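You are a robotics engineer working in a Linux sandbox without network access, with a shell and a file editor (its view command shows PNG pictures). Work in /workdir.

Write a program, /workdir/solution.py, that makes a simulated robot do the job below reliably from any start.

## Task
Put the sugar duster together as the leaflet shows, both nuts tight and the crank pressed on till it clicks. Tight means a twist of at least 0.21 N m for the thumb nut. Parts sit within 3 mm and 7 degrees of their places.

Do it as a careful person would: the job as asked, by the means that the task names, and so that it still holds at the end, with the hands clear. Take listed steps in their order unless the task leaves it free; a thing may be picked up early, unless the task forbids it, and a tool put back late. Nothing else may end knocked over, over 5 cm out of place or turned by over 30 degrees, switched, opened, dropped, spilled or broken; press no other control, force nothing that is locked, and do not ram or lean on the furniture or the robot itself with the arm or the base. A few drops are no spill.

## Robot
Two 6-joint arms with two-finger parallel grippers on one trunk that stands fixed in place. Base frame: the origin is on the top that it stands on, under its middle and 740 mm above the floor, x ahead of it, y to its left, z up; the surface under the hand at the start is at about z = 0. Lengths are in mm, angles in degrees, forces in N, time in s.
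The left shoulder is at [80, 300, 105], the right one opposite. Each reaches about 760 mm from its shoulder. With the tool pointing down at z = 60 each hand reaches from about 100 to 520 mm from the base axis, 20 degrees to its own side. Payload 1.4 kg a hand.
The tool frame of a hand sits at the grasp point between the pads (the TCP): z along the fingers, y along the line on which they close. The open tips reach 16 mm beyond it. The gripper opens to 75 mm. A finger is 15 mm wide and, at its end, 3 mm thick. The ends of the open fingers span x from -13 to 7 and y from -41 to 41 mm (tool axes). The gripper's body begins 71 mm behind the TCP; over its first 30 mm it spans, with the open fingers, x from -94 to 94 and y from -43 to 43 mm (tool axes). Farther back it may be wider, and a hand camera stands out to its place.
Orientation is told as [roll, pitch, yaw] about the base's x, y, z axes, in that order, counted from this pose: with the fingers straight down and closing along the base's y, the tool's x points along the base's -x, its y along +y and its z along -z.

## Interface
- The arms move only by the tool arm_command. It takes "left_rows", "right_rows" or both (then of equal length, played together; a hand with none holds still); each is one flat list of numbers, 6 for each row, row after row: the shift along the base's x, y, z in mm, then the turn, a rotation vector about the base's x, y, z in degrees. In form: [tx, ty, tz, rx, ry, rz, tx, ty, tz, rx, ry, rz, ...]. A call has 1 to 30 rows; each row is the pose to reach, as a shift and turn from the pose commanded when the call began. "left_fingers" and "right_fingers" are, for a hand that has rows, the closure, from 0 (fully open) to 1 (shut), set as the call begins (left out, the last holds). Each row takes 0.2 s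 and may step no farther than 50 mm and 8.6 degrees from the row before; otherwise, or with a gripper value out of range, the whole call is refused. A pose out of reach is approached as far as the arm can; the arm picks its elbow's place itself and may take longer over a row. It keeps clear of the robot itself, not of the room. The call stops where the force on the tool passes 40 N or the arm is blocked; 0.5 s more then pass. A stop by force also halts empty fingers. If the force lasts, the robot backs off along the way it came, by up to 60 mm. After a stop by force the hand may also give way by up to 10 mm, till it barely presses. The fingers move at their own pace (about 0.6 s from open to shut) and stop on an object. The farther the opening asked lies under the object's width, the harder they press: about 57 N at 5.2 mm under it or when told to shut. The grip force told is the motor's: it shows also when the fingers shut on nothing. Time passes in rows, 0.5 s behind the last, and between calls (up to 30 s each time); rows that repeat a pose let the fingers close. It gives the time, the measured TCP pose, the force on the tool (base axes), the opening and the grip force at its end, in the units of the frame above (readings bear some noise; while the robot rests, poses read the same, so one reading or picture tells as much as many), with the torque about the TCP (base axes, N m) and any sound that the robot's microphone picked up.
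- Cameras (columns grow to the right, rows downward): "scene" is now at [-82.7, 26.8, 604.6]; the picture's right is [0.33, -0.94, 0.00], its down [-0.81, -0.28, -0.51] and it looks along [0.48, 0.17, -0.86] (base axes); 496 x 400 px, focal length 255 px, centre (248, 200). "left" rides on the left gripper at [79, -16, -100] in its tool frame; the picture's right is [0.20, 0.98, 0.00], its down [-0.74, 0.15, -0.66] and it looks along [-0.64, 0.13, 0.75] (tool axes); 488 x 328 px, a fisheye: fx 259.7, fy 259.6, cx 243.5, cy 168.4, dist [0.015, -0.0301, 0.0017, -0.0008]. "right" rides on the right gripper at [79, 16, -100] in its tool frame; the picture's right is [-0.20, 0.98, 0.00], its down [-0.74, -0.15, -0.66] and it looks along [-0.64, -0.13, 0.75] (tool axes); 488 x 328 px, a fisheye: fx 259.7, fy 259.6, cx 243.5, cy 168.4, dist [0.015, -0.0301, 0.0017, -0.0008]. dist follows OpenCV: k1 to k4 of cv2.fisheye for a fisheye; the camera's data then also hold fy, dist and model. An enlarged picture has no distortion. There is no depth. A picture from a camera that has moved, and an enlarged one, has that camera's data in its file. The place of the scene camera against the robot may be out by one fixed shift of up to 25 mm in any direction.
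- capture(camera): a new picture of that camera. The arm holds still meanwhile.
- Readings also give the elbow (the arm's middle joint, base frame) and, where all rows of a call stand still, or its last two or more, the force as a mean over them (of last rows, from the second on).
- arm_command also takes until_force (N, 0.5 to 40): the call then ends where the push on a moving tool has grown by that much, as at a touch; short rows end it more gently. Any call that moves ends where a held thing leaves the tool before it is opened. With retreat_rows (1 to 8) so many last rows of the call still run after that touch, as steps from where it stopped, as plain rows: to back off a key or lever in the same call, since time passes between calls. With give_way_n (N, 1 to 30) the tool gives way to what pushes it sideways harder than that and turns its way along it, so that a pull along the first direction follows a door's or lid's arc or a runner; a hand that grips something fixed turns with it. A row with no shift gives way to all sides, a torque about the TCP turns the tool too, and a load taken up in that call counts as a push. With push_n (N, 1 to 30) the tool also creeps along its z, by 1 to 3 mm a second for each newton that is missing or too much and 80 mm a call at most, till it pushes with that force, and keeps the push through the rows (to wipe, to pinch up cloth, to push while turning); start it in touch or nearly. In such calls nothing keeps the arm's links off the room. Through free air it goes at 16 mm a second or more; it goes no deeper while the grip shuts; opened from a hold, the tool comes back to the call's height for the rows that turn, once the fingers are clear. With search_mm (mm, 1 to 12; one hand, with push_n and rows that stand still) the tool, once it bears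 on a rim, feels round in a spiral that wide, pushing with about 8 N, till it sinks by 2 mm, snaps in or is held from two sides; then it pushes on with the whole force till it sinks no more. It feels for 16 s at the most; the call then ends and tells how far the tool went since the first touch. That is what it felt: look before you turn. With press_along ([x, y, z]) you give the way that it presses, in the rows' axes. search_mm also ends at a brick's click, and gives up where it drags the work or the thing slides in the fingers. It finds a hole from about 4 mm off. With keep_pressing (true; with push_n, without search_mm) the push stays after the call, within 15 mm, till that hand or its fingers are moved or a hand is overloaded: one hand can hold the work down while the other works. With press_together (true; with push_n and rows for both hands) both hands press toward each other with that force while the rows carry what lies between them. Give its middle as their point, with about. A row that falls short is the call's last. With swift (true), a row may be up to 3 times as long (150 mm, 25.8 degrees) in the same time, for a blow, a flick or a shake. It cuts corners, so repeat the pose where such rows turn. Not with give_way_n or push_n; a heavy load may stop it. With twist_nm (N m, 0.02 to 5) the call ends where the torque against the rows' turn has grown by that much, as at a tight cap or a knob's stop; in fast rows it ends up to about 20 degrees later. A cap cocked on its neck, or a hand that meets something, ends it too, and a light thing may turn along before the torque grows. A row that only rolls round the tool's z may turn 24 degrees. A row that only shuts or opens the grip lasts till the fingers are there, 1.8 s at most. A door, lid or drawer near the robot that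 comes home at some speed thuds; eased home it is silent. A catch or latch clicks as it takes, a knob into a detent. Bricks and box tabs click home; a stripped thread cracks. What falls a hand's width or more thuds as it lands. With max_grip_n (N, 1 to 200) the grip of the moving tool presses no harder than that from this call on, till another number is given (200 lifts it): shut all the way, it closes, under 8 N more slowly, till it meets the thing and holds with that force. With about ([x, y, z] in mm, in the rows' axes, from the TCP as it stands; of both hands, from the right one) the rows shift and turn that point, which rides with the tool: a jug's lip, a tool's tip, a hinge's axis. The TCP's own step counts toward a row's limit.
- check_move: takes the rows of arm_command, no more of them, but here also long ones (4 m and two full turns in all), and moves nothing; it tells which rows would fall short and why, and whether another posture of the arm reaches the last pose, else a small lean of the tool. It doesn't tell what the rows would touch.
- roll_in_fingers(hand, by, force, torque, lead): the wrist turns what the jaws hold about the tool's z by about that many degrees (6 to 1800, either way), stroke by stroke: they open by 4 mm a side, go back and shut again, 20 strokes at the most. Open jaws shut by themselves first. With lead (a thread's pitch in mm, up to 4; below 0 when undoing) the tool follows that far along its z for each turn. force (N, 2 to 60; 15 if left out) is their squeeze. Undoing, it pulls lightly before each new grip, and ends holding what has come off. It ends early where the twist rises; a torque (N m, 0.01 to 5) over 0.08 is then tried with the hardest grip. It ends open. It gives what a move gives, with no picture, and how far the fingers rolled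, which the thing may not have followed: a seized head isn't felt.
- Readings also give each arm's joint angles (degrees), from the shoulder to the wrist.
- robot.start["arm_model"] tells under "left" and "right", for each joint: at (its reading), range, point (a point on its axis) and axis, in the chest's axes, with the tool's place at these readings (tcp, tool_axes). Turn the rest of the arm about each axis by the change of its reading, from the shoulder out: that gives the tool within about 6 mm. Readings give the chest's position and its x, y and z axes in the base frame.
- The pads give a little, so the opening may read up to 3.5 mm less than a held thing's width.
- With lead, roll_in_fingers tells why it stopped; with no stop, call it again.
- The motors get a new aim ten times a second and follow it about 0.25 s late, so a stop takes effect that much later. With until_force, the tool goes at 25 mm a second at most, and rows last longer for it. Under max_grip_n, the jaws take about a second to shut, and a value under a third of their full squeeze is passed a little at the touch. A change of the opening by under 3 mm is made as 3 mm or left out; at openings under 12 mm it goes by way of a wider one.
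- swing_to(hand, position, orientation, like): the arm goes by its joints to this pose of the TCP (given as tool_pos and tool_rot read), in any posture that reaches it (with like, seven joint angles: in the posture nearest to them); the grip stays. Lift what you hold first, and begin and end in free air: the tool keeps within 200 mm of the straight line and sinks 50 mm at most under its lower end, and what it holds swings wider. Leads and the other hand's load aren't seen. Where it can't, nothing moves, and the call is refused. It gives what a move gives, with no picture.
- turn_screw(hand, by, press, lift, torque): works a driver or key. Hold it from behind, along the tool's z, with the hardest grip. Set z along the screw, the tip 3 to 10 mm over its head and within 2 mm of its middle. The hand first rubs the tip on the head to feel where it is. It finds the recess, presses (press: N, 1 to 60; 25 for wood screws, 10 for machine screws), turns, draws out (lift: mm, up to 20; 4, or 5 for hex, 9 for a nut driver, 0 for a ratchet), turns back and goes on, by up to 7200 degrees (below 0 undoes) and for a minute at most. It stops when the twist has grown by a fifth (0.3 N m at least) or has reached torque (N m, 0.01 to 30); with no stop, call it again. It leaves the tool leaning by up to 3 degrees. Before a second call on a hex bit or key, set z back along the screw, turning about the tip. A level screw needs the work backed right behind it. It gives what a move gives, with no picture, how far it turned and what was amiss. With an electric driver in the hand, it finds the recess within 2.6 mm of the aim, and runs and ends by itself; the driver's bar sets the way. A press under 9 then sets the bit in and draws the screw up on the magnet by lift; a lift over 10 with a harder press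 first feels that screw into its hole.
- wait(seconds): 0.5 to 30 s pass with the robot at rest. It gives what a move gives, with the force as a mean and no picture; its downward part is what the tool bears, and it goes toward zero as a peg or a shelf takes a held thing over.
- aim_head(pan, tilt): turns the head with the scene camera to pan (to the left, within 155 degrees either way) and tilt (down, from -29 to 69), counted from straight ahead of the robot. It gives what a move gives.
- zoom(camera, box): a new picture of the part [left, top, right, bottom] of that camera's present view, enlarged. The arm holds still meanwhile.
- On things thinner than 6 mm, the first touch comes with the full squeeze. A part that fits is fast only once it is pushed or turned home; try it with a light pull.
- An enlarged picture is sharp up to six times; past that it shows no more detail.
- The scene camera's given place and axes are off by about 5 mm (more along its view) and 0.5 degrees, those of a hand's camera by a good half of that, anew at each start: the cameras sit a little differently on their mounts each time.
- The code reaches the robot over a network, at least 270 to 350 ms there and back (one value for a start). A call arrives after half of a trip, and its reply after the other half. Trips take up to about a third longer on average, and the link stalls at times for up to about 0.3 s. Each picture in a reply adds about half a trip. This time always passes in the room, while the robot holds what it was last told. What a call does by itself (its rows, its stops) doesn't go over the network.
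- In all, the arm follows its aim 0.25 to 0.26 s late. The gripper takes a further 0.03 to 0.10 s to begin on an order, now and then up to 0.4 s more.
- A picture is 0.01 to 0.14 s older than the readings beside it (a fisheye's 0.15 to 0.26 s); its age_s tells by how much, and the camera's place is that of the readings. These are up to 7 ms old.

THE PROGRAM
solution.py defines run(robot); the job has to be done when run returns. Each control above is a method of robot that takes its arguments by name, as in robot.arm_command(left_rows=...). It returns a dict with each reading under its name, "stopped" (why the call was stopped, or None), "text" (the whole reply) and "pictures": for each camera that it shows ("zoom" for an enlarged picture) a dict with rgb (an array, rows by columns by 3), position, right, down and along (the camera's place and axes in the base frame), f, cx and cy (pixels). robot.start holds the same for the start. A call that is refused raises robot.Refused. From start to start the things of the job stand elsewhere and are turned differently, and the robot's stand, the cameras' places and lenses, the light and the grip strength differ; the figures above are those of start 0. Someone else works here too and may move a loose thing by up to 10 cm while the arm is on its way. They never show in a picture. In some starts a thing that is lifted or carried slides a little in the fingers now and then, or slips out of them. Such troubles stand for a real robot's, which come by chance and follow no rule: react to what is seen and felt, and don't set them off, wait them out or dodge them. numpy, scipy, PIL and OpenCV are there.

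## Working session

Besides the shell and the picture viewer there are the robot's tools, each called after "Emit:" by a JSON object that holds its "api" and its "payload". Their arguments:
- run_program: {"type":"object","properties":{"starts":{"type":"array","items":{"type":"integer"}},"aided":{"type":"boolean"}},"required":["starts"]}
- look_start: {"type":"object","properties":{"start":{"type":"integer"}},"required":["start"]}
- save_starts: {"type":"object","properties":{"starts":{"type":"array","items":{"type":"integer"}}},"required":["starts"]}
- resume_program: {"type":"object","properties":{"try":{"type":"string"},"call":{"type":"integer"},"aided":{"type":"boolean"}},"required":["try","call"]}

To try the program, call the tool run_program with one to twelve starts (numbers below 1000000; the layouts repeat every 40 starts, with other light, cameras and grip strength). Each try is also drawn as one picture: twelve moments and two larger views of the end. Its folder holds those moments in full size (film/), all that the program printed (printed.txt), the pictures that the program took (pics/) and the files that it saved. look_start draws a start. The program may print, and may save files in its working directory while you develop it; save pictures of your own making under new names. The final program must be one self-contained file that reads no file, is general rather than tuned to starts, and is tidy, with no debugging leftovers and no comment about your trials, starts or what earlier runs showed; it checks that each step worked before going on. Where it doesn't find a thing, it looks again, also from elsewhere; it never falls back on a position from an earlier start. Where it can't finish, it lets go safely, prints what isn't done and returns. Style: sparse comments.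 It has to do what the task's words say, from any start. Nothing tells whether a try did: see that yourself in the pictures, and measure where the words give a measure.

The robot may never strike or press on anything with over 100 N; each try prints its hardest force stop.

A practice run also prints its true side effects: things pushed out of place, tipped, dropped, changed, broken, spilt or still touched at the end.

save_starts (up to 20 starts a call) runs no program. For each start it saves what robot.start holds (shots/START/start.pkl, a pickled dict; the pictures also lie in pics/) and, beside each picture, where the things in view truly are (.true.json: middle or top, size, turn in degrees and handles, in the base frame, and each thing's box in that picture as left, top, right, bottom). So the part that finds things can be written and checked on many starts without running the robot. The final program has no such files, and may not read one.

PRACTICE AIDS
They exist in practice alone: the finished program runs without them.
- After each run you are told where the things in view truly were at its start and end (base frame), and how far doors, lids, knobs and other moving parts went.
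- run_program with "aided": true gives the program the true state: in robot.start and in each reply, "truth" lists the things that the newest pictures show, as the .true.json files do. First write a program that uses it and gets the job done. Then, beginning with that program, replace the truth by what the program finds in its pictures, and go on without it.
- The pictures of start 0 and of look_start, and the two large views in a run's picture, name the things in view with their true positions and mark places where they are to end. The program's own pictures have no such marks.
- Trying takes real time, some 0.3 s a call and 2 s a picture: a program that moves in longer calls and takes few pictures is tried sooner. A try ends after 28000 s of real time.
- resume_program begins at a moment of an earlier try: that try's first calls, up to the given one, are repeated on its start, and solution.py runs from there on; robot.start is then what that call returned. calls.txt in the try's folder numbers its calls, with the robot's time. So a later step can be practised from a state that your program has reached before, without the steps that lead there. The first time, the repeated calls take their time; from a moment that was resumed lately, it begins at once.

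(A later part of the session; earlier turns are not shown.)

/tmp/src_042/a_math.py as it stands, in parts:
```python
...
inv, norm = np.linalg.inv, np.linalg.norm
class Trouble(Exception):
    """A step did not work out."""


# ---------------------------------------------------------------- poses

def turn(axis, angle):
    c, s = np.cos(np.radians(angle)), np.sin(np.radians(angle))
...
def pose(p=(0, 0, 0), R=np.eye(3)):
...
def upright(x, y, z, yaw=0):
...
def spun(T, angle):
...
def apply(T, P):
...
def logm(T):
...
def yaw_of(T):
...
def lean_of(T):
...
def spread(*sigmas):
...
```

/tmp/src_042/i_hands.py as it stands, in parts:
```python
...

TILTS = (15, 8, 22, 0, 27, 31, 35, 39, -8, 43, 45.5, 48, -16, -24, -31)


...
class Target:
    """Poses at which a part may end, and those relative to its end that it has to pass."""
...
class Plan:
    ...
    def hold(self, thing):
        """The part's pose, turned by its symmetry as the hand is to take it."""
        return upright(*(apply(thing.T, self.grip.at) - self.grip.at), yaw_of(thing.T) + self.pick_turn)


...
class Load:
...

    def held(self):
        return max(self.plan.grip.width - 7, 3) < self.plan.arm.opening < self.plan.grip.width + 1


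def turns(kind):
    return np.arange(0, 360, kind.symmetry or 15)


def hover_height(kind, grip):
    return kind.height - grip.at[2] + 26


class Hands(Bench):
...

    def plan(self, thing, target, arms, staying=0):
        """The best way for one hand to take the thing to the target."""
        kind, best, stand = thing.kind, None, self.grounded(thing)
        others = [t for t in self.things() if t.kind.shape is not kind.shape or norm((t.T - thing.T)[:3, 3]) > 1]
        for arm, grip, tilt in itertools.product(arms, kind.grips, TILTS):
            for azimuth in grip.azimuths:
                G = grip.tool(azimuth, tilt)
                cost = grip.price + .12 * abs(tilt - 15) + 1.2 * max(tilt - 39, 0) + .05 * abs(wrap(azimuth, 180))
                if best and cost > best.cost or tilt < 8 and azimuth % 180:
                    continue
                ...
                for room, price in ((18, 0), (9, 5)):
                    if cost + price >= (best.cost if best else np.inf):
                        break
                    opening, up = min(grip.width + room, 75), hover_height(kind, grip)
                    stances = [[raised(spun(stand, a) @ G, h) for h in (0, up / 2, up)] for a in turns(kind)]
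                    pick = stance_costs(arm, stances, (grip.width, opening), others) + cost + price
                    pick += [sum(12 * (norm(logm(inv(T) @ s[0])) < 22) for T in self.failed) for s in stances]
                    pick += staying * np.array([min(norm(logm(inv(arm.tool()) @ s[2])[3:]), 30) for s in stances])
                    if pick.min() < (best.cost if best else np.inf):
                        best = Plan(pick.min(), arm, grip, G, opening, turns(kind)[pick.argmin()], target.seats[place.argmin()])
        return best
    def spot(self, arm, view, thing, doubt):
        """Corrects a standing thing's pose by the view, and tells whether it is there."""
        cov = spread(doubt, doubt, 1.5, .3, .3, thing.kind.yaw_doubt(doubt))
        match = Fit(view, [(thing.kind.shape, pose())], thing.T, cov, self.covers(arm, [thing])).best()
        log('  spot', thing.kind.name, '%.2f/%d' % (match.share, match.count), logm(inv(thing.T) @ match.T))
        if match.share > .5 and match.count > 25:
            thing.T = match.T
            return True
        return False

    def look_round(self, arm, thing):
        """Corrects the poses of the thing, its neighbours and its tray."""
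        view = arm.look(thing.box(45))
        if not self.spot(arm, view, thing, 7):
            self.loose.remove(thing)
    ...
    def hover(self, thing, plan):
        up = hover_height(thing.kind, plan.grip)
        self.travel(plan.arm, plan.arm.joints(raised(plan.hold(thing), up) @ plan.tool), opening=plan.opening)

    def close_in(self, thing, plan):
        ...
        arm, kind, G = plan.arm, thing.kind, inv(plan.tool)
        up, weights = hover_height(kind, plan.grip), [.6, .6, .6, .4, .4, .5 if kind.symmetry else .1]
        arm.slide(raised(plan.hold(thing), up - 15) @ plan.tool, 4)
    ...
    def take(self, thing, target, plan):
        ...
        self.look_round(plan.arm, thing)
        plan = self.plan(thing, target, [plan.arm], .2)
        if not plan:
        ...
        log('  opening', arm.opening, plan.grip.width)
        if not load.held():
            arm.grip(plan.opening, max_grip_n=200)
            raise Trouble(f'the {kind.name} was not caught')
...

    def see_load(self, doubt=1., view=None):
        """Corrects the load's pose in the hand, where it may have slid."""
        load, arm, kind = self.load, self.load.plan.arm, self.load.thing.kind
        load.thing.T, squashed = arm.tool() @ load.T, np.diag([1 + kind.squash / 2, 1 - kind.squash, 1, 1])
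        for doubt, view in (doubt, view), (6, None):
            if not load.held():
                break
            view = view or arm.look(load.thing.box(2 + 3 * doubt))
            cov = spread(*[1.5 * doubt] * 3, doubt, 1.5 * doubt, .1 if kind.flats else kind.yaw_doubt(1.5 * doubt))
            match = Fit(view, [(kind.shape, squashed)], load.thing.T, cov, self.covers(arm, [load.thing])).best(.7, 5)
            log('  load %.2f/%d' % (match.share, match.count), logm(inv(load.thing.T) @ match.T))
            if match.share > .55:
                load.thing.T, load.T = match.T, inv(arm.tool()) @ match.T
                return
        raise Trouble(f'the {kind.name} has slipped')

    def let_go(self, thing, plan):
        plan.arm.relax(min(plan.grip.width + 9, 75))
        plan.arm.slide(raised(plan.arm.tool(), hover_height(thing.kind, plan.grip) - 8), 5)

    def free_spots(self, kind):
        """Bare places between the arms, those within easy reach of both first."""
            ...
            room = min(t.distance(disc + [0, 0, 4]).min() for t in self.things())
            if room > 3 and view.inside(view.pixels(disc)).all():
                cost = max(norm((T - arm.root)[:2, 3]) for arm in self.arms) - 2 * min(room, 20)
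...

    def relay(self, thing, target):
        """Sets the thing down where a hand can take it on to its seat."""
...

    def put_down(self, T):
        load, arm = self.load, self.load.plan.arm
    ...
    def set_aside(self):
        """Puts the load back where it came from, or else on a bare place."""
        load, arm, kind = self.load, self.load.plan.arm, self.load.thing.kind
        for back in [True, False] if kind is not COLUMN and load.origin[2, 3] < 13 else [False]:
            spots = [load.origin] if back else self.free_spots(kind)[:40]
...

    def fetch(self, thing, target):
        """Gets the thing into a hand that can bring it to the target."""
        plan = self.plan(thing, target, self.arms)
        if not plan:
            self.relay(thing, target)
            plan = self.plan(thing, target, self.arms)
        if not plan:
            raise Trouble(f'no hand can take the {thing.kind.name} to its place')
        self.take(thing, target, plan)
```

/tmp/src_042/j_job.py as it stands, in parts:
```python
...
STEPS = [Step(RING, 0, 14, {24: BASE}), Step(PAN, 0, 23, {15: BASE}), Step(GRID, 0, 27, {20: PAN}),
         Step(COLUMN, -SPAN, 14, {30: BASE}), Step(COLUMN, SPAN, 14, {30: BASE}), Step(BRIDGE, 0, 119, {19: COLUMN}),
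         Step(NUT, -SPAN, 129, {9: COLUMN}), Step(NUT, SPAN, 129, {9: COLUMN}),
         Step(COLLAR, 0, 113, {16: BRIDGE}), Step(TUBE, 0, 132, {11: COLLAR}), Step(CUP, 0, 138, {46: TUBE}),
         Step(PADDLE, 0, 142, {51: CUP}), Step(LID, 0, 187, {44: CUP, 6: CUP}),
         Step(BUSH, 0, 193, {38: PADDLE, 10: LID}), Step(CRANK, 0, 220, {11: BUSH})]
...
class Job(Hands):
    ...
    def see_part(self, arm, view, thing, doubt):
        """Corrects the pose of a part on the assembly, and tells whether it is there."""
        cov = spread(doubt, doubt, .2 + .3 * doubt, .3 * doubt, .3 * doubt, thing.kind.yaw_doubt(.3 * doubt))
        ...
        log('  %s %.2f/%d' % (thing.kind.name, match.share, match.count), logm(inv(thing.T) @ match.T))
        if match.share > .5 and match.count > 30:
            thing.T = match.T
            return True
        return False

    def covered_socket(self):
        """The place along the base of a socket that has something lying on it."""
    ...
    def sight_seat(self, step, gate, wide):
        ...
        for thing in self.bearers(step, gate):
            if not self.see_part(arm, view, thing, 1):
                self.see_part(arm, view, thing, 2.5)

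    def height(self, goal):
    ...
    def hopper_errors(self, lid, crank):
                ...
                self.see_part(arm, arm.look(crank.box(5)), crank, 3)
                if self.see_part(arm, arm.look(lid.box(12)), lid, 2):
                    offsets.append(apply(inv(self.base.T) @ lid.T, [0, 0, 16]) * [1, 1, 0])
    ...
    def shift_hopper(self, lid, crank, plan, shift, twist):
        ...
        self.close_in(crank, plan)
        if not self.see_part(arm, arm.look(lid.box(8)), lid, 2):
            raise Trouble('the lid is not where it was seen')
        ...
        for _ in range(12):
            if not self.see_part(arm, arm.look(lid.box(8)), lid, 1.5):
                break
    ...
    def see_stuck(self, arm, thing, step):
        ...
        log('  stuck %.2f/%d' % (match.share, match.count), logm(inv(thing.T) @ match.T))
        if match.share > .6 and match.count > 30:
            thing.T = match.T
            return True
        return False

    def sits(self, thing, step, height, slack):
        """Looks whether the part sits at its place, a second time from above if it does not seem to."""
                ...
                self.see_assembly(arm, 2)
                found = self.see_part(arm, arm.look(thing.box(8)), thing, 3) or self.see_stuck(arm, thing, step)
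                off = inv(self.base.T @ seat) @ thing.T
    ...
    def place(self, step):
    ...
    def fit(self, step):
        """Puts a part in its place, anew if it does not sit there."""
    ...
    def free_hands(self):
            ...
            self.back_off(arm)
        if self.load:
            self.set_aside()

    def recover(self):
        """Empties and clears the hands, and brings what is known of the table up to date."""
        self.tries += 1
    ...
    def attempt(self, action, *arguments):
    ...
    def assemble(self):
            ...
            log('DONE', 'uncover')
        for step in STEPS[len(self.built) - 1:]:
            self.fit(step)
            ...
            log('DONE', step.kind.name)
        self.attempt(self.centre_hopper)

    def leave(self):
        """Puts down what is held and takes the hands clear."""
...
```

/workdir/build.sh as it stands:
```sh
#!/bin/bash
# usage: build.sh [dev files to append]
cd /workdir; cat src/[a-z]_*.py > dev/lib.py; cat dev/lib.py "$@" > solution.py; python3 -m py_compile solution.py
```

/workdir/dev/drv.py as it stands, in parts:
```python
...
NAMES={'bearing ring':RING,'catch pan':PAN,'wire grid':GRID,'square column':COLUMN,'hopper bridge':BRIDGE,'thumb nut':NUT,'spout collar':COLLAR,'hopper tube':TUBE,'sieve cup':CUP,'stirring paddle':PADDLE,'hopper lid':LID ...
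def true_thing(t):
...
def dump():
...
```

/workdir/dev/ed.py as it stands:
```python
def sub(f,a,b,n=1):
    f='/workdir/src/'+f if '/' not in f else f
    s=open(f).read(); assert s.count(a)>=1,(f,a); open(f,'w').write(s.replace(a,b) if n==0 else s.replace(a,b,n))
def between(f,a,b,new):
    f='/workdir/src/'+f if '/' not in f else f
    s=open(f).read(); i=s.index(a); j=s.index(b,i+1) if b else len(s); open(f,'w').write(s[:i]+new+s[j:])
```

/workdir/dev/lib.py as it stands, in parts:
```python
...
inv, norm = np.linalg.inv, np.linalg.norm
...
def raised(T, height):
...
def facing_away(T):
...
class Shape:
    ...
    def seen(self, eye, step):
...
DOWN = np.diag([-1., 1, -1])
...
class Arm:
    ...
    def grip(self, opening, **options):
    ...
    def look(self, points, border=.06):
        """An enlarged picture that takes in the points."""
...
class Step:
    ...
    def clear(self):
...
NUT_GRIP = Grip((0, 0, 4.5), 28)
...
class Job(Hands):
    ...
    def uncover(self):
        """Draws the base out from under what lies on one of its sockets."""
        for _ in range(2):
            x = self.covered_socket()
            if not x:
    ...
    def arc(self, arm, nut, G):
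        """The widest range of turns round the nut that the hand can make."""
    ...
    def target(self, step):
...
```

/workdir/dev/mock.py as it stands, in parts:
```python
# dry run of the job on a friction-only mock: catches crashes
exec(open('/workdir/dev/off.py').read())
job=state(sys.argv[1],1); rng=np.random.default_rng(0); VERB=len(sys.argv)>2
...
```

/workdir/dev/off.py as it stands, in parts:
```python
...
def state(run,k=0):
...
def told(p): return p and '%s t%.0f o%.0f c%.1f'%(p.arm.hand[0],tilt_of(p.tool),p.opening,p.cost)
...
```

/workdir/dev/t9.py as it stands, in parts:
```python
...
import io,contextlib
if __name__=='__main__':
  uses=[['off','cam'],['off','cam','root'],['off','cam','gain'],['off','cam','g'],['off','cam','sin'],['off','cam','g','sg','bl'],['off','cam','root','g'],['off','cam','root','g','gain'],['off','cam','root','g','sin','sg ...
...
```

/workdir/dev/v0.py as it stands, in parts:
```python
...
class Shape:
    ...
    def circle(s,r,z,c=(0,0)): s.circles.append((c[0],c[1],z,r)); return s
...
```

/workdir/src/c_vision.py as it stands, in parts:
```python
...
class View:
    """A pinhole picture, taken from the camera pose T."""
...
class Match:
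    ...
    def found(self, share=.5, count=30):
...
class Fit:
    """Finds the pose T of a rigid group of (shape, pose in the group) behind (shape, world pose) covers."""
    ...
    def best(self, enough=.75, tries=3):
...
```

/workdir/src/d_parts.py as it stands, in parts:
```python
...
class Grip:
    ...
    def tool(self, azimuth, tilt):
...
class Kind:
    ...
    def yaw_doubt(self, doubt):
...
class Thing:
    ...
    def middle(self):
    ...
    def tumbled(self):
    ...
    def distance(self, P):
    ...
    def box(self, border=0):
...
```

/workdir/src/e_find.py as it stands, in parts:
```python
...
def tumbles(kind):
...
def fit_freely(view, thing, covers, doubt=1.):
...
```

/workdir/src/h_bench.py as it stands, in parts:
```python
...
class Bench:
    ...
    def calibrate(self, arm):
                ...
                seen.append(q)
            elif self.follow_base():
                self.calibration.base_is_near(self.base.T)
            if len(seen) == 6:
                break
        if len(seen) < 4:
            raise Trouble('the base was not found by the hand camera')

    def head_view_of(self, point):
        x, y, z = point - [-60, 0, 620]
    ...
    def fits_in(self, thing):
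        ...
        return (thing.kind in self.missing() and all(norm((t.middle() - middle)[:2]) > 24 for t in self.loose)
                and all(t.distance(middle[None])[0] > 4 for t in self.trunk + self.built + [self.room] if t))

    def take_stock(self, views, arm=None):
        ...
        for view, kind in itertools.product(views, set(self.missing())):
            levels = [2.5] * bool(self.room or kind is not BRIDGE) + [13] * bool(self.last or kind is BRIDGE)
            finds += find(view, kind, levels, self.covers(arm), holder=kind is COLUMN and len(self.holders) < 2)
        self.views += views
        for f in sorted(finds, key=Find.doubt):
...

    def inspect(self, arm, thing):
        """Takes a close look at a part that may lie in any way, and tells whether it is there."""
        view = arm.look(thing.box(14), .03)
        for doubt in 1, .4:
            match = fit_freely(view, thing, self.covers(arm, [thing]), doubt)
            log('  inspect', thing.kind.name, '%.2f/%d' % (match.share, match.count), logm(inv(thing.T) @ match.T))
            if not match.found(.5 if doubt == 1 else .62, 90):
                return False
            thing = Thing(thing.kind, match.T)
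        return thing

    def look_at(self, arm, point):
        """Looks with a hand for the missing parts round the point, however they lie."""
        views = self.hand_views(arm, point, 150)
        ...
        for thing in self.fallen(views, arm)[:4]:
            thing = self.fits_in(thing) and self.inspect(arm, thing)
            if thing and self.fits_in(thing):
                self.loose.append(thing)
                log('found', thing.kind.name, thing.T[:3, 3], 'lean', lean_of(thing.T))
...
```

```bash
cd /workdir; cat > /tmp/e.py <<'E'
exec(open('/workdir/dev/ed.py').read())
sub('h_bench.py','''            levels = [2.5] * bool(self.room or kind is not BRIDGE) + [13] * bool(self.last or kind is BRIDGE)
            finds += find(view, kind, levels, self.covers(arm), holder=kind is COLUMN and len(self.holders) < 2)
''','''            holder = kind is COLUMN and len(self.holders) < 2
            levels = [2.5, 13] if self.last else [12 if kind is BRIDGE else 4 if holder else 2.5]
            finds += find(view, kind, levels, self.covers(arm), holder=holder)
''')
sub('h_bench.py','t.distance(middle[None])[0] > 4 for','t.distance(middle[None])[0] > 2.5 for')
between('h_bench.py','    def inspect(','    def look_at','''    def inspect(self, arm, thing):
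        """Corrects the pose of a part that may lie in any way by a close look, and tells whether it is there."""
        view, trial = arm.look(thing.box(14), .03), Thing(thing.kind, thing.T)
        for doubt, share in (1, .5), (.4, .62):
            match = fit_freely(view, trial, self.covers(arm, [thing]), doubt)
            log('  inspect', thing.kind.name, '%.2f/%d' % (match.share, match.count), logm(inv(trial.T) @ match.T))
            if not match.found(share, 90):
                return False
            trial.T = match.T
        thing.T = trial.T
        return True

''')
sub('h_bench.py','''            thing = self.fits_in(thing) and self.inspect(arm, thing)
            if thing and self.fits_in(thing):
''','''            if self.fits_in(thing) and self.inspect(arm, thing) and self.fits_in(thing):
''')
# ---- hands
sub('i_hands.py','TILTS = (15, 8, 22, 0, 27, 31, 35, 39, -8, 43, 45.5, 48, -16, -24, -31)',
 'TILTS = (15, 8, 22, 0, 27, 31, 35, 39, -8, 43, 45.5, 48, -16, -24, -31)\nSTEEP_TILTS = (-38, 52, -45, 56, -50, 60)  # for tall parts far away, and to stand up one that lies')
sub('i_hands.py','''        return upright(*(apply(thing.T, self.grip.at) - self.grip.at), yaw_of(thing.T) + self.pick_turn)
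''','''        if thing.tumbled():
            return spun(thing.T, self.pick_turn)
        return upright(*(apply(thing.T, self.grip.at) - self.grip.at), yaw_of(thing.T) + self.pick_turn)
''')
sub('i_hands.py','''    def held(self):
        return max(self.plan.grip.width - 7, 3) < self.plan.arm.opening < self.plan.grip.width + 1
''','''    def held(self):
        return 2.5 < self.plan.arm.opening < self.plan.grip.width + 1

    def held_well(self):
        return self.held() and self.plan.arm.opening > self.plan.grip.width - 7
''')
sub('i_hands.py','''def hover_height(kind, grip):
    return kind.height - grip.at[2] + 26
''','''def hover_height(thing, grip):
    return thing.box()[:, 2].max() - apply(thing.T, grip.at)[2] + 26
''')
sub('i_hands.py','itertools.product(arms, kind.grips, TILTS):','itertools.product(arms, kind.grips, TILTS + STEEP_TILTS):')
sub('i_hands.py','1.2 * max(tilt - 39, 0)','1.2 * max(abs(tilt) - 39, 0)')
sub('i_hands.py','up = min(grip.width + room, 75), hover_height(kind, grip)','up = min(grip.width + room, 75), hover_height(Thing(kind, stand), grip)')
sub('i_hands.py','''                    pick += [sum(12''','''                    pick += [60 * s[0][2, 1] ** 2 * thing.tumbled() for s in stances]
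                    pick += [sum(12''')
sub('i_hands.py','''        cov = spread(doubt, doubt, 1.5, .3, .3, thing.kind.yaw_doubt(doubt))
        match = Fit(view, [(thing.kind.shape, pose())], thing.T, cov, self.covers(arm, [thing])).best()
        log('  spot', thing.kind.name, '%.2f/%d' % (match.share, match.count), logm(inv(thing.T) @ match.T))
        if match.share > .5 and match.count > 25:
            thing.T = match.T
            return True
        return False
''','''        if thing.tumbled():
            match = fit_freely(view, thing, self.covers(arm, [thing]), doubt / 5)
        else:
            cov = spread(doubt, doubt, 1.5, .3, .3, thing.kind.yaw_doubt(doubt))
            match = Fit(view, [(thing.kind.shape, pose())], thing.T, cov, self.covers(arm, [thing])).best()
        log('  spot', thing.kind.name, '%.2f/%d' % (match.share, match.count), logm(inv(thing.T) @ match.T))
        if match.found(.5, 25):
            thing.T = match.T
        return match.found(.5, 25)
''')
sub('i_hands.py','if not self.spot(arm, view, thing, 7):','if not self.spot(arm, view, thing, 7) and not self.inspect(arm, thing):')
sub('i_hands.py','up = hover_height(thing.kind, plan.grip)\n','up = hover_height(thing, plan.grip)\n')
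sub('i_hands.py','up, weights = hover_height(kind, plan.grip), [.6, .6, .6, .4, .4, .5 if kind.symmetry else .1]','up, weights = hover_height(thing, plan.grip), [.6, .6, .6, .4, .4, .5 if kind.symmetry or thing.tumbled() else .1]')
sub('i_hands.py','''        if not load.held():
            arm.grip(plan.opening''','''        if not load.held_well():
            arm.grip(plan.opening''')
sub('i_hands.py','hover_height(thing.kind, plan.grip) - 8','hover_height(thing, plan.grip) - 8')
between('i_hands.py','    def see_load(','    def let_go','''    def see_load(self, doubt=1., view=None):
        """Corrects the load's pose in the hand, where it may have slid, even to its very end."""
        load, arm, kind = self.load, self.load.plan.arm, self.load.thing.kind
        thing, squashed = load.thing, np.diag([1 + kind.squash / 2, 1 - kind.squash, 1, 1])
        slid = inv(load.plan.tool) @ pose((0, 0, min(load.plan.grip.at[2] + 10 - kind.height, 0)))
        for doubt, view, T in (doubt, view, load.T), (6, None, load.T), (9, None, slid):
            thing.T = arm.tool() @ T
            if not load.held():
                break
            view, square_set = view or arm.look(thing.box(2 + 3 * doubt)), kind.flats and load.held_well()
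            cov = spread(*[1.5 * doubt] * 3, doubt, 1.5 * doubt, .1 if square_set else kind.yaw_doubt(1.5 * doubt))
            match = Fit(view, [(kind.shape, squashed)], thing.T, cov, self.covers(arm, [thing])).best(.7, 5)
            log('  load %.2f/%d' % (match.share, match.count), logm(inv(thing.T) @ match.T))
            if match.share > .55:
                thing.T, load.T = match.T, inv(arm.tool()) @ match.T
                if load.held_well():
                    return
                break
        raise Trouble(f'the {kind.name} has slipped')

''')
sub('i_hands.py','if room > 3 and view.inside','if room > 3 and T[2, 3] < 5 and view.inside')
sub('i_hands.py','for back in [True, False] if kind is not COLUMN and load.origin[2, 3] < 13 else [False]:',
 'stood_free = kind is not COLUMN and load.origin[2, 3] < 13 and lean_of(load.origin) < 6\n        for back in [True, False] if stood_free else [False]:')
# ---- job
sub('j_job.py','''        """Corrects the pose of a part on the assembly, and tells whether it is there."""''','''        """Corrects the pose of a part on the assembly, if it is there."""''')
sub('j_job.py','''        if match.share > .5 and match.count > 30:
            thing.T = match.T
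            return True
        return False

    def covered''','''        if match.found():
            thing.T = match.T
        return match

    def covered''')
sub('j_job.py','''            if not self.see_part(arm, view, thing, 1):
                self.see_part(arm, view, thing, 2.5)
''','''            if not self.see_part(arm, view, thing, 1).found():
                match = self.see_part(arm, view, thing, 2.5)
                if match.share < .35 and match.count > 100:
                    raise Trouble(f'the {thing.kind.name} is not where it was put')
''')
sub('j_job.py','if self.see_part(arm, arm.look(lid.box(12)), lid, 2):','if self.see_part(arm, arm.look(lid.box(12)), lid, 2).found():')
sub('j_job.py','if not self.see_part(arm, arm.look(lid.box(8)), lid, 2):','if not self.see_part(arm, arm.look(lid.box(8)), lid, 2).found():')
sub('j_job.py','if not self.see_part(arm, arm.look(lid.box(8)), lid, 1.5):','if not self.see_part(arm, arm.look(lid.box(8)), lid, 1.5).found():')
sub('j_job.py','thing, 3) or self.see_stuck','thing, 3).found() or self.see_stuck')
sub('j_job.py','''        if match.share > .6 and match.count > 30:
            thing.T = match.T
            return True
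        return False
''','''        if match.found(.6):
            thing.T = match.T
        return match.found(.6)
''')
sub('j_job.py','''        if self.load:
            self.set_aside()
''','''        if self.load:
            with suppress(Trouble):
                self.see_load(2)
            self.set_aside()
''')
sub('j_job.py','''        self.follow_base()
        if self.missing():
            self.look_again((self.last or self.base).T[:3, 3])
''','''        self.follow_base()
        top, step = self.built[-1], STEPS[len(self.built) - 2]
        if top.kind not in (BASE, NUT) and top is not self.placing and not self.sits(top, step, 0, 3):
            self.loose.append(self.built.pop())
            raise Setback
        if self.missing():
            self.look_again((self.last or self.base).T[:3, 3])
''')
between('j_job.py','        for step in STEPS[len(self.built) - 1:]:','        self.attempt(self.centre','''        for _ in range(len(STEPS) + 8):
            self.done = len(self.built) - 1
            if self.done == len(STEPS):
                return self.attempt(self.centre_hopper)
            with suppress(Setback):
                self.fit(STEPS[self.done])
                log('DONE', STEPS[self.done].kind.name)
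            self.trying, self.failed = None, []
''')
sub('j_job.py','''        self.attempt(self.centre_hopper)

    def leave''','''        raise Trouble('parts keep coming out of their places')

    def leave''')
sub('a_math.py','''    """A step did not work out."""
''','''    """A step did not work out."""


class Setback(Exception):
    """The part of an earlier step has left its place."""
''')
E
python3 /tmp/e.py; ./build.sh; grep -n "hover_height" src/*.py; sed -n '/def assemble/,/def leave/p' src/j_job.py
```

```text
src/i_hands.py:49:def hover_height(thing, grip):
src/i_hands.py:74:                    opening, up = min(grip.width + room, 75), hover_height(Thing(kind, stand), grip)
src/i_hands.py:111:        up = hover_height(thing, plan.grip)
src/i_hands.py:117:        up, weights = hover_height(thing, plan.grip), [.6, .6, .6, .4, .4, .5 if kind.symmetry or thing.tumbled() else .1]
src/i_hands.py:176:        plan.arm.slide(raised(plan.arm.tool(), hover_height(thing, plan.grip) - 8), 5)
    def assemble(self):
        if len(self.built) == 1:
            self.attempt(self.uncover)
            log('DONE', 'uncover')
        for _ in range(len(STEPS) + 8):
            self.done = len(self.built) - 1
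            if self.done == len(STEPS):
                return self.attempt(self.centre_hopper)
            with suppress(Setback):
                self.fit(STEPS[self.done])
                log('DONE', STEPS[self.done].kind.name)
            self.trying, self.failed = None, []
        raise Trouble('parts keep coming out of their places')

    def leave(self):
```

```bash
cd /workdir; cat > /tmp/e.py <<'E'
exec(open('/workdir/dev/ed.py').read())
between('i_hands.py','    def relay(','    def put_down','''    def relay(self, thing, target, limit):
        """Sets the thing down where a hand can take it on to the target for less than the limit, if there is a way."""
        kind, tried = thing.kind, []
        for spot in self.free_spots(kind):
            if len(tried) > 11 or any(norm((spot - T)[:2, 3]) < 45 for T in tried):
                continue
            tried.append(spot)
            rests = [spun(spot, a) for a in range(0, kind.symmetry or 1, 30)]
            if target:
                rests = [T for T in rests if self.plan(Thing(kind, T), target, self.arms, limit, but=[thing])]
            rest = Target([spun(T, a) for T in rests for a in turns(kind)], [pose(), pose((0, 0, 24))])
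            plan = rest.seats and self.plan(thing, rest, self.arms, limit + 13)
            if plan:
                log('relay', kind.name, spot[:3, 3])
                self.take(thing, rest, plan)
                self.put_down(self.load.plan.seat)
                return True
        return False

    def make_room(self, thing):
        """Moves a neighbour away that keeps the hands from the thing."""
        lift = Target([self.grounded(thing)], [pose()])
        for other in sorted(self.loose, key=lambda t: thing.distance(t.box()).min())[1:4]:
            if self.plan(thing, lift, self.arms, 25, but=[other]) and self.relay(other, None, 25):
                return True
        return False

''')
between('i_hands.py','    def fetch(',None,'''    def fetch(self, thing, target):
        """Gets the thing into a hand that can bring it to the target."""
        plan = self.plan(thing, target, self.arms)
        if (not plan or plan.cost > 20) and self.relay(thing, target, plan.cost - 8 if plan else 40):
            plan = self.plan(thing, target, self.arms)
        if plan:
            return self.take(thing, target, plan)
        arm = self.nearest_first(thing.middle())[0]
        if self.stand_over(arm, thing.middle()):
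            self.look_round(arm, thing)
        if self.tries % 2 and not self.plan(thing, target, self.arms):
            self.make_room(thing)
        raise Trouble(f'no hand can take the {thing.kind.name} to its place')


''')
sub('i_hands.py','''    def plan(self, thing, target, arms, staying=0):
        """The best way for one hand to take the thing to the target."""
        kind, best, stand = thing.kind, None, self.grounded(thing)
        others = [t for t in self.things() if t.kind.shape is not kind.shape or norm((t.T - thing.T)[:3, 3]) > 1]
''','''    def plan(self, thing, target, arms, limit=np.inf, staying=0, but=()):
        """The best way for one hand to take the thing to the target, if one costs less than the limit."""
        kind, best, stand = thing.kind, None, self.grounded(thing)
        others = [t for t in self.things() if t is not thing and t not in but]
''')
sub('i_hands.py','if best and cost > best.cost or tilt','if cost > limit or tilt')
sub('i_hands.py','if cost + price >= (best.cost if best else np.inf):','if cost + price >= limit:')
sub('i_hands.py','''if pick.min() < (best.cost if best else np.inf):
                        best = Plan(pick.min(), ''','''if pick.min() < limit:
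                        limit = pick.min()
                        best = Plan(limit, ''')
sub('i_hands.py','[plan.arm], .2)','[plan.arm], staying=.2)')
E
python3 /tmp/e.py; ./build.sh; cat > dev/feas.py <<'E'
# planner stress test on mixed layouts: feas.py FIRST LAST
exec(open('/workdir/dev/off.py').read())
def log(*a): pass
def truth(s):
    T={}
    for f in glob.glob('/workdir/shots/%d/pics/*.true.json'%s):
        d=json.load(open(f))
        for t in (d if isinstance(d,list) else d.get('things',d)): T[(t['name'],tuple(t['centre']))]=t
    return [true_thing(t) for t in T.values() if t['name'] in NAMES]
L=[truth(s) for s in range(20)]
def frame(l):
    b=[t for t in l if t.kind is BRIDGE][0]; return facing_away(upright(*b.T[:2,3],0,yaw_of(b.T)+90))@pose((-118,0,0))
HOP=(BRIDGE,COLLAR,TUBE,CUP,PADDLE,LID,BUSH,CRANK)
full=[l for l in L if len(l)==16]
def make(seed):
    rng=np.random.default_rng(seed); k=rng.choice([0,1,4,5,6,13,15,5]); F=frame(L[k]); job=state('042_start42',1)
    while True:
        a,b,c=L[rng.integers(20)],full[rng.integers(len(full))],L[rng.integers(20)]
        th=[Thing(t.kind,F@inv(frame(a))@t.T) for t in a if t.kind in HOP]+[Thing(t.kind,F@inv(frame(b))@t.T) for t in b if t.kind not in HOP and t.kind is not BASE]
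        base=[Thing(BASE,F@inv(frame(c))@t.T) for t in c if t.kind is BASE][0]
        if len(th)==15 and all(o.distance(t.box()).min()>3 for t in th if t.kind.radius<60 for o in job.trunk+[base]): break
    job.base=base; job.built=[base]; job.loose=th; job.trays={}; job.holders=[]; job.room=None; job.failed=[]
    for t in th: job.furnish(t)
    return job,k
class V:
    def inside(s,u): return np.array([True])
    def pixels(s,P): return P
    def tints(s,P): return np.zeros((len(P),3))
Job.head_view=lambda *a: V(); Job.park_idle=lambda s: None; Job.stand_over=lambda *a: False
OUT=[]
def take(s,thing,target,plan):
    s.loose.remove(thing); s.load=Load(thing,plan,thing.T,inv(plan.tool))
    if plan.cost>11 or len(target.passes)==2 and target.passes[1][2,3]==24: OUT.append('%s %s'%(thing.kind.name,told(plan)))
def put(s,T): s.load.thing.T=T; s.loose.append(s.load.thing); s.load=None; OUT.append('R')
Job.take=take; Job.put_down=put
if __name__=='__main__':
  for seed in range(int(sys.argv[1]),int(sys.argv[2])):
    job,k=make(seed); OUT.clear(); t0=time.time()
    for step in STEPS:
        seat=job.seat(step); thing=min((t for t in job.loose if t.kind is step.kind),key=lambda t:norm((t.T-seat)[:3,3]))
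        for job.tries in range(4):
            try: job.fetch(thing,job.target(step)); thing.T=job.load.plan.seat; break
            except Trouble as e: pass
        else: OUT.append('FAIL %s at %s'%(step.kind.name,thing.T[:2,3].round())); job.loose.remove(thing); thing.T=seat
        job.load=None; job.built.append(thing)
        if step.kind is NUT:
            n=max(len(job.arc(arm,thing,NUT_GRIP.tool(0,t))) for arm in job.arms for t in TILTS[:12])
            if n<20: OUT.append('arc %d'%(6*n-6))
    print(seed,'stand',k,'base',job.base.T[:2,3].round(),round(yaw_of(job.base.T)),'%.0fs'%(time.time()-t0),'; '.join(OUT),flush=True)
E
(OMP_NUM_THREADS=1 timeout 200 python3 dev/feas.py 0 14 > /tmp/f0 2>&1 & OMP_NUM_THREADS=1 timeout 200 python3 dev/feas.py 14 28 > /tmp/f1 2>&1; wait); cat /tmp/f0 /tmp/f1
```

```text
0 stand 15 base [ 270. -259.] -96 7s arc 0; arc 0; crank r t39 o40 c14.1
1 stand 5 base [ 399. -118.] -41 17s bearing ring r t-0 o50 c15.0; R; bridge r t46 o75 c15.6; arc 0; arc 0; crank r t43 o40 c13.3
2 stand 15 base [ 345. -259.] 156 14s bearing ring l t15 o50 c13.5; R; arc 0; arc 0
3 stand 15 base [ 323. -290.] 175 8s bearing ring r t15 o50 c19.5; column l t48 o34 c16.8; arc 0; arc 0
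4 stand 13 base [330. 143.] -139 12s arc 0; arc 0; bush l t39 o42 c13.6; crank r t15 o40 c4.2; R
14 stand 1 base [390.  73.] 178 17s bearing ring l t8 o41 c36.6; R; bearing ring l t15 o50 c19.3; arc 0; arc 0; sieve cup l t43 o72 c15.8; bush r t43 o42 c18.1
15 stand 5 base [ 408. -119.] -53 31s bearing ring r t-0 o50 c15.0; R; bridge r t46 o75 c24.6; arc 0; arc 0; sieve cup r t46 o72 c17.7; crank r t43 o40 c14.1
16 stand 6 base [ 344. -207.] -92 18s bearing ring l t15 o50 c12.4; R; arc 0; arc 0
```

```bash
cd /workdir; python3 - <<'E'
s=open('dev/feas.py').read()
s=s.replace("if len(th)==15 and all(o.distance(t.box()).min()>3 for t in th if t.kind.radius<60 for o in job.trunk+[base]): break",
"""for t in th:
            for _ in range(50):
                if t.kind.radius>50 or min(o.distance(t.box()).min() for o in job.trunk+[base])>12: break
                t.T=pose(np.r_[rng.normal(0,15,2),0])@t.T
        if len(th)==15: break""")
s=s.replace("n=max(len(job.arc(","thing.T=raised(thing.T,6); n=max(len(job.arc(").replace("if n<20: OUT","thing.T=raised(thing.T,-6)\n            if n<20: OUT")
open('dev/feas.py','w').write(s)
E
(OMP_NUM_THREADS=1 timeout 150 python3 dev/feas.py 5 14 > /tmp/f0 2>&1 & OMP_NUM_THREADS=1 timeout 150 python3 dev/feas.py 17 28 > /tmp/f1 2>&1; wait); cat /tmp/f0 /tmp/f1
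```

```text
5 stand 13 base [304. 128.] -98 11s bearing ring l t15 o50 c16.0; sieve cup r t-16 o72 c20.8; R; bush r t43 o42 c16.8
6 stand 5 base [417. -97.] -63 18s bridge r t46 o75 c16.3; crank r t43 o40 c9.9; R; crank l t48 o40 c16.2
7 stand 5 base [384. -84.] -129 15s bearing ring r t15 o50 c19.7; bridge r t46 o75 c25.1; bush r t52 o42 c20.4; R
8 stand 13 base [299. 135.] -86 21s bearing ring l t-16 o50 c38.7; R; bearing ring r t15 o50 c19.4; hopper tube r t31 o57 c18.1; sieve cup r t-0 o72 c2.3; R
9 stand 5 base [ 374. -134.] -51 20s bearing ring r t15 o50 c12.9; R; bridge r t46 o75 c15.9; bush r t52 o42 c28.0; R
10 stand 15 base [ 323. -290.] 175 13s bearing ring l t15 o50 c13.5; R; column l t48 o34 c16.8; arc 96
11 stand 1 base [369.  90.] 21 16s bearing ring l t-24 o50 c47.3; R; bearing ring l t15 o50 c19.4; bush r t43 o42 c14.8; crank r t43 o40 c11.4
12 stand 6 base [ 353. -203.] -89 9s bearing ring r t15 o50 c19.4; column r t43 o34 c12.7
13 stand 5 base [384. -84.] -129 21s bearing ring l t-0 o50 c14.7; R; bridge r t46 o75 c16.5; bush r t52 o42 c28.0; R
```

```bash
cd /workdir; cat > /tmp/a.py <<'E'
import sys; sys.argv=['x']; __name__='m'
exec(open('/workdir/dev/feas.py').read())
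print([len(l) for l in L]); print([[t.kind.name[:4] for t in l if t.kind in HOP].__len__() for l in L])
job,k=make(12); step=STEPS[0]; thing=[t for t in job.loose if t.kind is RING][0]; print(thing.T[:3,3])
for arm in job.arms:
    why(job,thing,[spun(job.grounded(thing),a) for a in turns(RING)],arm,50,(0,17,34)); why(job,thing,job.target(step).seats,arm,41,(0,38))
E
timeout 60 python3 /tmp/a.py; grep -h "ring.*cost" runs/042*/log.txt
```

```text
[14, 16, 14, 16, 16, 15, 16, 15, 15, 16, 16, 15, 16, 16, 16, 16, 16, 16, 16, 15]
[8, 8, 8, 8, 8, 7, 8, 8, 8, 8, 8, 8, 8, 8, 8, 8, 8, 8, 8, 8]
[138. -46.   0.]
bearing ring left -31:1.5 table; -24:1.5 table; -16:1.5 table; -8:1.5 table; 0:1.5 table; 8:1.5 table; 15:1.5 table; 22:1.5 table; 27:1.5 table; 31:1.5 table; 35:1.5 table; 39:1.5 table; 43:1.5 table; 45:1.5 table; 48:1.5 table
bearing ring left 31:2.1 base; 35:2.1 base; 39:2.1 base; 43:2.1 base; 45:2.1 base; 48:2.1 base
bearing ring right -31:1.5 table; -24:1.5 table; -16:1.5 table; -8:1.5 table; 0:1.5 table; 8:1.5 table; 15:1.5 table; 22:1.5 table; 27:1.5 table; 31:1.5 table; 35:1.5 table; 39:1.5 table; 43:1.5 table; 45:1.5 table; 48:1.5 table
bearing ring right -31:2.1 base; -24:2.1 base; -16:2.1 base; -8:2.1 base; 0:2.1 base; 8:2.1 base; 15:2.1 base; 22:2.1 base; 27:2.1 base; 31:2.1 base; 35:2.1 base; 39:2.1 base; 43:2.1 base; 45:2.1 base; 48:2.1 base
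bearing ring left cost 29.1 tilt 24 50 214.5
bearing ring left cost 34.7 tilt 31 50 204.2
bearing ring left cost 27.3 tilt 16 50 167.4
bearing ring left cost 20.0 tilt 15 50 159.7
bearing ring right cost 21.1 tilt 8 50 252.2
bearing ring left cost 10.5 tilt 15 50 216.6
bearing ring left cost 40.5 tilt 24 41 201.2
bearing ring right cost 10.4 tilt 15 50 297.0
bearing ring left cost 26.4 tilt 16 50 206.3
bearing ring right cost 10.4 tilt 15 50 188.0
bearing ring left cost 26.1 tilt 16 50 232.1
bearing ring left cost 29.0 tilt 24 50 200.4
```

```bash
cd /workdir; cat > /tmp/e.py <<'E'
exec(open('/workdir/dev/ed.py').read())
sub('i_hands.py','''        if (not plan or plan.cost > 20) and self.relay(thing, target, plan.cost - 8 if plan else 40):
''','''        awkward = plan and (thing.tumbled() or lean_of(plan.tool @ pose(R=DOWN)) > 50)
        if (not plan or awkward) and self.relay(thing, target, 20 if plan else 40):
''')
sub('i_hands.py','self.plan(thing, rest, self.arms, limit + 13)','self.plan(thing, rest, self.arms, limit + 30)')
E
python3 /tmp/e.py; ./build.sh; cat > /tmp/a.py <<'E'
import sys; sys.argv=['x']; __name__='m'
exec(open('/workdir/dev/feas.py').read())
job,k=make(17); print(k,job.base.T[:3,3],flush=True)
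for step in STEPS:
    t0=time.time(); seat=job.seat(step); thing=min((t for t in job.loose if t.kind is step.kind),key=lambda t:norm((t.T-seat)[:3,3]))
    p=job.plan(thing,job.target(step),job.arms); print(step.kind.name,thing.T[:3,3],told(p),'%.1f'%(time.time()-t0),flush=True)
    if not p:
        for arm in job.arms: why(job,thing,[spun(job.grounded(thing),a) for a in turns(thing.kind)],arm,min(75,thing.kind.grips[0].width+9),(0,17,34))
    job.loose.remove(thing); thing.T=seat; job.built.append(thing)
E
OMP_NUM_THREADS=1 timeout 60 python3 /tmp/a.py | cut -c1-300
```

```text
13 [303. 147.   0.]
bearing ring [149.   328.23   0.  ] None 2.1
bearing ring left -31:-2.0 pan tray; -24:-2.7 pan tray; -16:-2.8 pan tray; -8:-2.8 pan tray; 0:-2.9 pan tray; 8:-3.1 pan tray; 15:-5.5 shoulder; 22:-6.0 shoulder; 27:-6.8 shoulder; 31:-7.5 shoulder; 35:-12.1 shoulder; 39:-24.5 shoulder
bearing ring right 43:-7.1 shoulder; 45:-3.9 shoulder; 48:-3.3 pan tray
catch pan [250. 481.   4.] l t15 o38 c1.1 0.2
wire grid [403. 501.   4.] l t15 o50 c0.8 0.2
column [452. 341.   4.] l t22 o34 c1.2 0.0
column [451. 396.   4.] l t22 o34 c2.0 0.1
bridge [ 438. -160.   12.] l t39 o75 c7.7 0.6
thumb nut [282. 370.   4.] l t15 o46 c8.4 0.3
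thumb nut [395. 412.   4.] l t15 o46 c8.6 0.4
spout collar [184. -77.   4.] l t15 o74 c5.1 0.3
hopper tube [ 208. -160.    4.] l t22 o66 c1.0 0.1
sieve cup [ -22.56 -180.71    0.  ] r t43 o72 c18.8 0.9
paddle [300. -45.   4.] l t35 o26 c3.9 0.1
lid [ 294. -131.    4.] l t35 o72 c8.9 0.3
bush [ 355. -309.    0.] r t46 o42 c20.1 0.6
crank [ 360. -138.    4.] l t35 o40 c7.1 0.2
```

```bash
cd /workdir; cat > /tmp/e.py <<'E'
exec(open('/workdir/dev/ed.py').read())
sub('i_hands.py','''        kind, tried = thing.kind, []
        for spot in self.free_spots(kind):
''','''        kind, tried = thing.kind, []
        for spot in self.free_spots(kind) if self.can_lift(thing) else []:
''')
sub('i_hands.py','''        lift = Target([self.grounded(thing)], [pose()])
        for other in sorted(self.loose, key=lambda t: thing.distance(t.box()).min())[1:4]:
            if self.plan(thing, lift, self.arms, 25, but=[other]) and self.relay(other, None, 25):
                return True
        return False
''','''        for other in sorted(self.loose, key=lambda t: thing.distance(t.box()).min()):
            if other is not thing and thing.distance(other.box()).min() < 120 and self.can_lift(thing, [other]):
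                if self.relay(other, None, 25):
                    return
''')
sub('i_hands.py','''    def relay(self''','''    def can_lift(self, thing, but=()):
        return self.plan(thing, Target([raised(spun(self.grounded(thing), a), 20) for a in turns(thing.kind)], [pose()]), self.arms, but=but)

    def relay(self''')
sub('i_hands.py','if self.tries % 2 and not self.plan(thing, target, self.arms):','if not self.can_lift(thing):')
s=open('dev/feas.py').read()
s=s.replace("        for t in th:\n            for _","        job.trays={}; job.holders=[]; job.room=None\n        for t in th: job.furnish(t)\n        for t in th:\n            for _").replace("for o in job.trunk+[base])>12","for o in job.trunk+[base]+list(job.trays.values())*(t.T[2,3]<2))>12").replace("plan.cost>11 or","plan.cost>11+10*(thing.kind is RING) or").replace("range(4):\n            try","range(2):\n            try")
open('dev/feas.py','w').write(s)
E
python3 /tmp/e.py; ./build.sh; (OMP_NUM_THREADS=1 timeout 170 python3 dev/feas.py 30 60 > /tmp/f0 2>&1 & OMP_NUM_THREADS=1 timeout 170 python3 dev/feas.py 60 90 > /tmp/f1 2>&1; wait); cat /tmp/f0 /tmp/f1
```

```text
Traceback (most recent call last):
  File "/workdir/dev/feas.py", line 44, in <module>
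    job,k=make(seed); OUT.clear(); t0=time.time()
          ~~~~^^^^^^
  File "/workdir/dev/feas.py", line 25, in make
    if t.kind.radius>50 or min(o.distance(t.box()).min() for o in job.trunk+[base]+list(job.trays.values())*(t.T[2,3]<2))>12: break
                                                                                   ~~~~~~~~~~~~~~~~~~~~~~~~^^~~~~~~~~~~~
TypeError: can't multiply sequence by non-int of type 'numpy.bool'
Traceback (most recent call last):
  File "/workdir/dev/feas.py", line 44, in <module>
    job,k=make(seed); OUT.clear(); t0=time.time()
          ~~~~^^^^^^
  File "/workdir/dev/feas.py", line 25, in make
    if t.kind.radius>50 or min(o.distance(t.box()).min() for o in job.trunk+[base]+list(job.trays.values())*(t.T[2,3]<2))>12: break
                                                                                   ~~~~~~~~~~~~~~~~~~~~~~~~^^~~~~~~~~~~~
TypeError: can't multiply sequence by non-int of type 'numpy.bool'
```

```bash
cd /workdir; sed -i 's/\*(t.T\[2,3\]<2))/*int(t.T[2,3]<2))/' dev/feas.py; (OMP_NUM_THREADS=1 timeout 150 python3 dev/feas.py 30 60 > /tmp/f0 2>&1 & OMP_NUM_THREADS=1 timeout 150 python3 dev/feas.py 60 90 > /tmp/f1 2>&1; wait); cat /tmp/f0 /tmp/f1
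```

```text
30 stand 0 base [344. 193.] -92 6s bush l t43 o42 c15.0; crank l t43 o40 c16.2
31 stand 6 base [ 346. -209.] -98 7s crank r t31 o40 c12.4
32 stand 5 base [ 381. -132.] -32 12s bridge r t46 o75 c23.9; spout collar r t52 o74 c20.2; R; bush r t46 o42 c17.9
33 stand 5 base [ 381. -132.] -32 9s bridge r t46 o75 c15.3
34 stand 0 base [362. 220.] -174 6s bearing ring l t-0 o50 c22.1; bridge r t46 o75 c18.4; bush l t43 o42 c14.7
35 stand 0 base [369. 190.] 21 7s bridge l t39 o75 c38.0
36 stand 5 base [437. -97.] -137 12s bearing ring r t39 o50 c23.8; bridge r t46 o75 c25.0; thumb nut r t35 o46 c11.3; arc 108; spout collar r t52 o74 c20.4; R; bush r t46 o42 c18.0
37 stand 1 base [336.  94.] -93 9s bearing ring l t8 o41 c34.8; sieve cup r t-45 o72 c45.0; bush r t43 o42 c14.7
38 stand 1 base [373.  60.] 175 13s bearing ring l t-16 o50 c24.9; hopper tube r t-31 o66 c18.2; R
39 stand 5 base [415. -90.] -94 23s bearing ring r t-0 o50 c26.1; bridge r t46 o75 c21.5; R; crank r t48 o40 c18.3
40 stand 6 base [ 336. -206.] -93 9s column r t43 o34 c12.9
41 stand 13 base [346. 183.] 176 6s bearing ring l t-24 o50 c27.8
42 stand 0 base [344. 193.] -92 8s bearing ring l t15 o50 c21.1; bridge r t43 o75 c12.1; hopper tube l t46 o66 c20.6; bush l t48 o42 c21.2
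43 stand 6 base [ 325. -218.] -82 10s column r t43 o34 c13.1; crank r t39 o40 c12.0
44 stand 13 base [270. 141.] -96 8s bearing ring l t-24 o50 c27.6
60 stand 1 base [325.  82.] -82 13s bearing ring l t-0 o50 c25.9; sieve cup r t-31 o72 c23.3; R
61 stand 5 base [398. -51.] -139 10s bearing ring l t27 o50 c22.7; bridge r t46 o75 c16.1; bush r t35 o42 c11.0
62 stand 5 base [ 372. -161.] -42 13s bearing ring r t39 o50 c24.1; bridge r t46 o75 c24.1; bush r t52 o42 c20.5; R
63 stand 5 base [ 399. -118.] -41 11s bridge r t46 o75 c24.2; sieve cup r t60 o72 c33.4; R
64 stand 6 base [ 380. -207.] -139 7s column r t46 o34 c15.7
65 stand 1 base [380.  93.] -139 8s bearing ring l t-0 o50 c21.9; sieve cup r t43 o72 c15.3; lid r t43 o72 c17.3; bush r t46 o42 c19.8
66 stand 5 base [ 384. -121.] -48 11s bearing ring r t-0 o50 c25.7; bridge r t46 o75 c16.6; bush r t39 o42 c14.9; crank r t39 o40 c20.9
67 stand 15 base [ 271. -267.] -102 8s column r t-24 o34 c22.3; crank r t39 o40 c12.1
68 stand 5 base [ 408. -119.] -53 10s bearing ring r t39 o50 c24.2; bridge r t46 o75 c16.0; bush r t46 o42 c18.1; crank r t35 o40 c16.1
69 stand 0 base [380. 193.] -139 7s bearing ring l t15 o50 c21.1; bridge r t46 o75 c26.5; sieve cup l t48 o72 c20.7
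70 stand 13 base [249. 124.] -87 10s bearing ring l t-31 o50 c38.4; bush r t39 o42 c12.1
71 stand 5 base [ 374. -134.] -51 25s bearing ring r t39 o50 c23.7; bridge r t46 o75 c15.9; bush r t48 o42 c21.5; crank r t43 o40 c9.4; R
72 stand 5 base [ 384. -137.] -37 13s bearing ring r t35 o50 c23.1; bridge r t46 o75 c15.4; FAIL bush at [ 761. -417.]
```

```bash
cd /workdir; cat > /tmp/a.py <<'E'
exec(open('/workdir/dev/off.py').read())
def fits(run):
    f=open('/workdir/runs/%s/fits.pk'%run,'rb'); L=[]
    while True:
        try: l=pickle.load(f)
        except Exception: break
        if l['pic']['rgb'] is not None: L.append(l)
    return L
def view(l): return View(dict(l['pic'],rgb=cv2.imdecode(l['pic']['rgb'],1)),l['cam'])
ims=[]
for run,t0,kind,n in ('042_start44',750,COLUMN,6),('042_start59',1225,COLLAR,5),('042_start58',1410,TUBE,3):
    job=state(run,-1); L=[l for l in fits(run) if l['t']>t0][:n]
    job.loose=[t for t in job.loose if t.kind is not kind]; job.last=job.base
    if kind is TUBE: job.built.pop()
    for l in L:
        v=view(l); t=time.time(); print(run,l['t'],v.f,v.T[:3,3],[k.name for k in job.missing()])
        n0=len(job.loose); job.take_stock([v]); job.loose=job.loose[:n0]; t1=time.time(); F=job.fallen([v]); print('  %.1f %.1f s'%(t1-t,time.time()-t1))
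        im=cv2.resize(v.rgb,None,fx=1,fy=1); 
        for th in F[:1]:
            P,D=th.kind.shape.seen(apply(inv(th.T),v.T[:3,3]),2)
            for u in v.pixels(apply(th.T,P)): cv2.circle(im,(int(u[0]),int(u[1])),1,(0,255,0),-1)
        ims.append(cv2.resize(im,(320,320)))
while len(ims)%5: ims.append(ims[0]*0)
Image.fromarray(np.vstack([np.hstack(ims[i:i+5]) for i in range(0,len(ims),5)])).save('/workdir/m1.png')
E
timeout 200 python3 /tmp/a.py 2>&1 | cut -c1-160
```

```text
(no output)
```

View /workdir/m1.png

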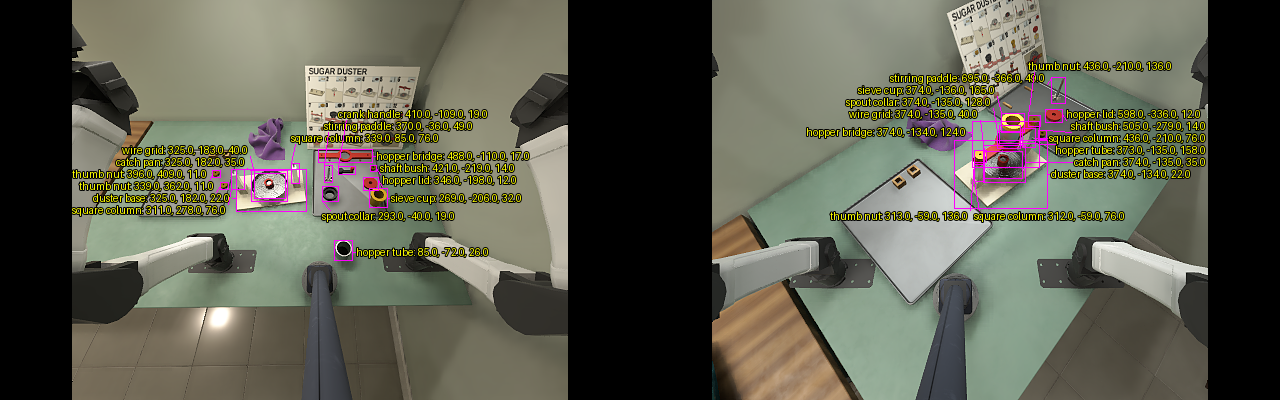

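```bash
cd /workdir; cat >> dev/off.py <<'E'
def fits(run):
    f=open('/workdir/runs/%s/fits.pk'%run,'rb'); L=[]
    while True:
        try: l=pickle.load(f)
        except Exception: break
        if l['pic']['rgb'] is not None: L.append(l)
    return L
def view(l): return View(dict(l['pic'],rgb=cv2.imdecode(l['pic']['rgb'],1)),l['cam'])
E
cat > /tmp/a.py <<'E'
exec(open('/workdir/dev/off.py').read())
ims=[]
for run,t0,kind,n in ('042_start44',750,COLUMN,7),('042_start59',1225,COLLAR,5),('042_start58',1410,TUBE,3):
    L=[l for l in fits(run) if l['t']>t0]
    L=[L[i] for i in ([0,2,4,5,6,7,8] if n==7 else range(n))]
    pickle.dump(L,open('/tmp/L_%s.pk'%run,'wb'))
    for l in L: v=view(l); ims.append(cv2.resize(v.rgb,(256,256)))
    if kind is COLUMN:
        t=time.time(); print(len(tumbles(kind)),len(tumbles(COLLAR)),len(tumbles(NUT))); likely_poses(v,kind,tumbles(kind)[:10],20,4,3.5); print(time.time()-t,flush=True)
while len(ims)%5: ims.append(ims[0]*0)
Image.fromarray(np.vstack([np.hstack(ims[i:i+5]) for i in range(0,len(ims),5)])).save('/workdir/m1.png')
E
timeout 60 python3 /tmp/a.py 2>&1 | cut -c1-160
```

```text
157 63 60
0.7574031352996826
```

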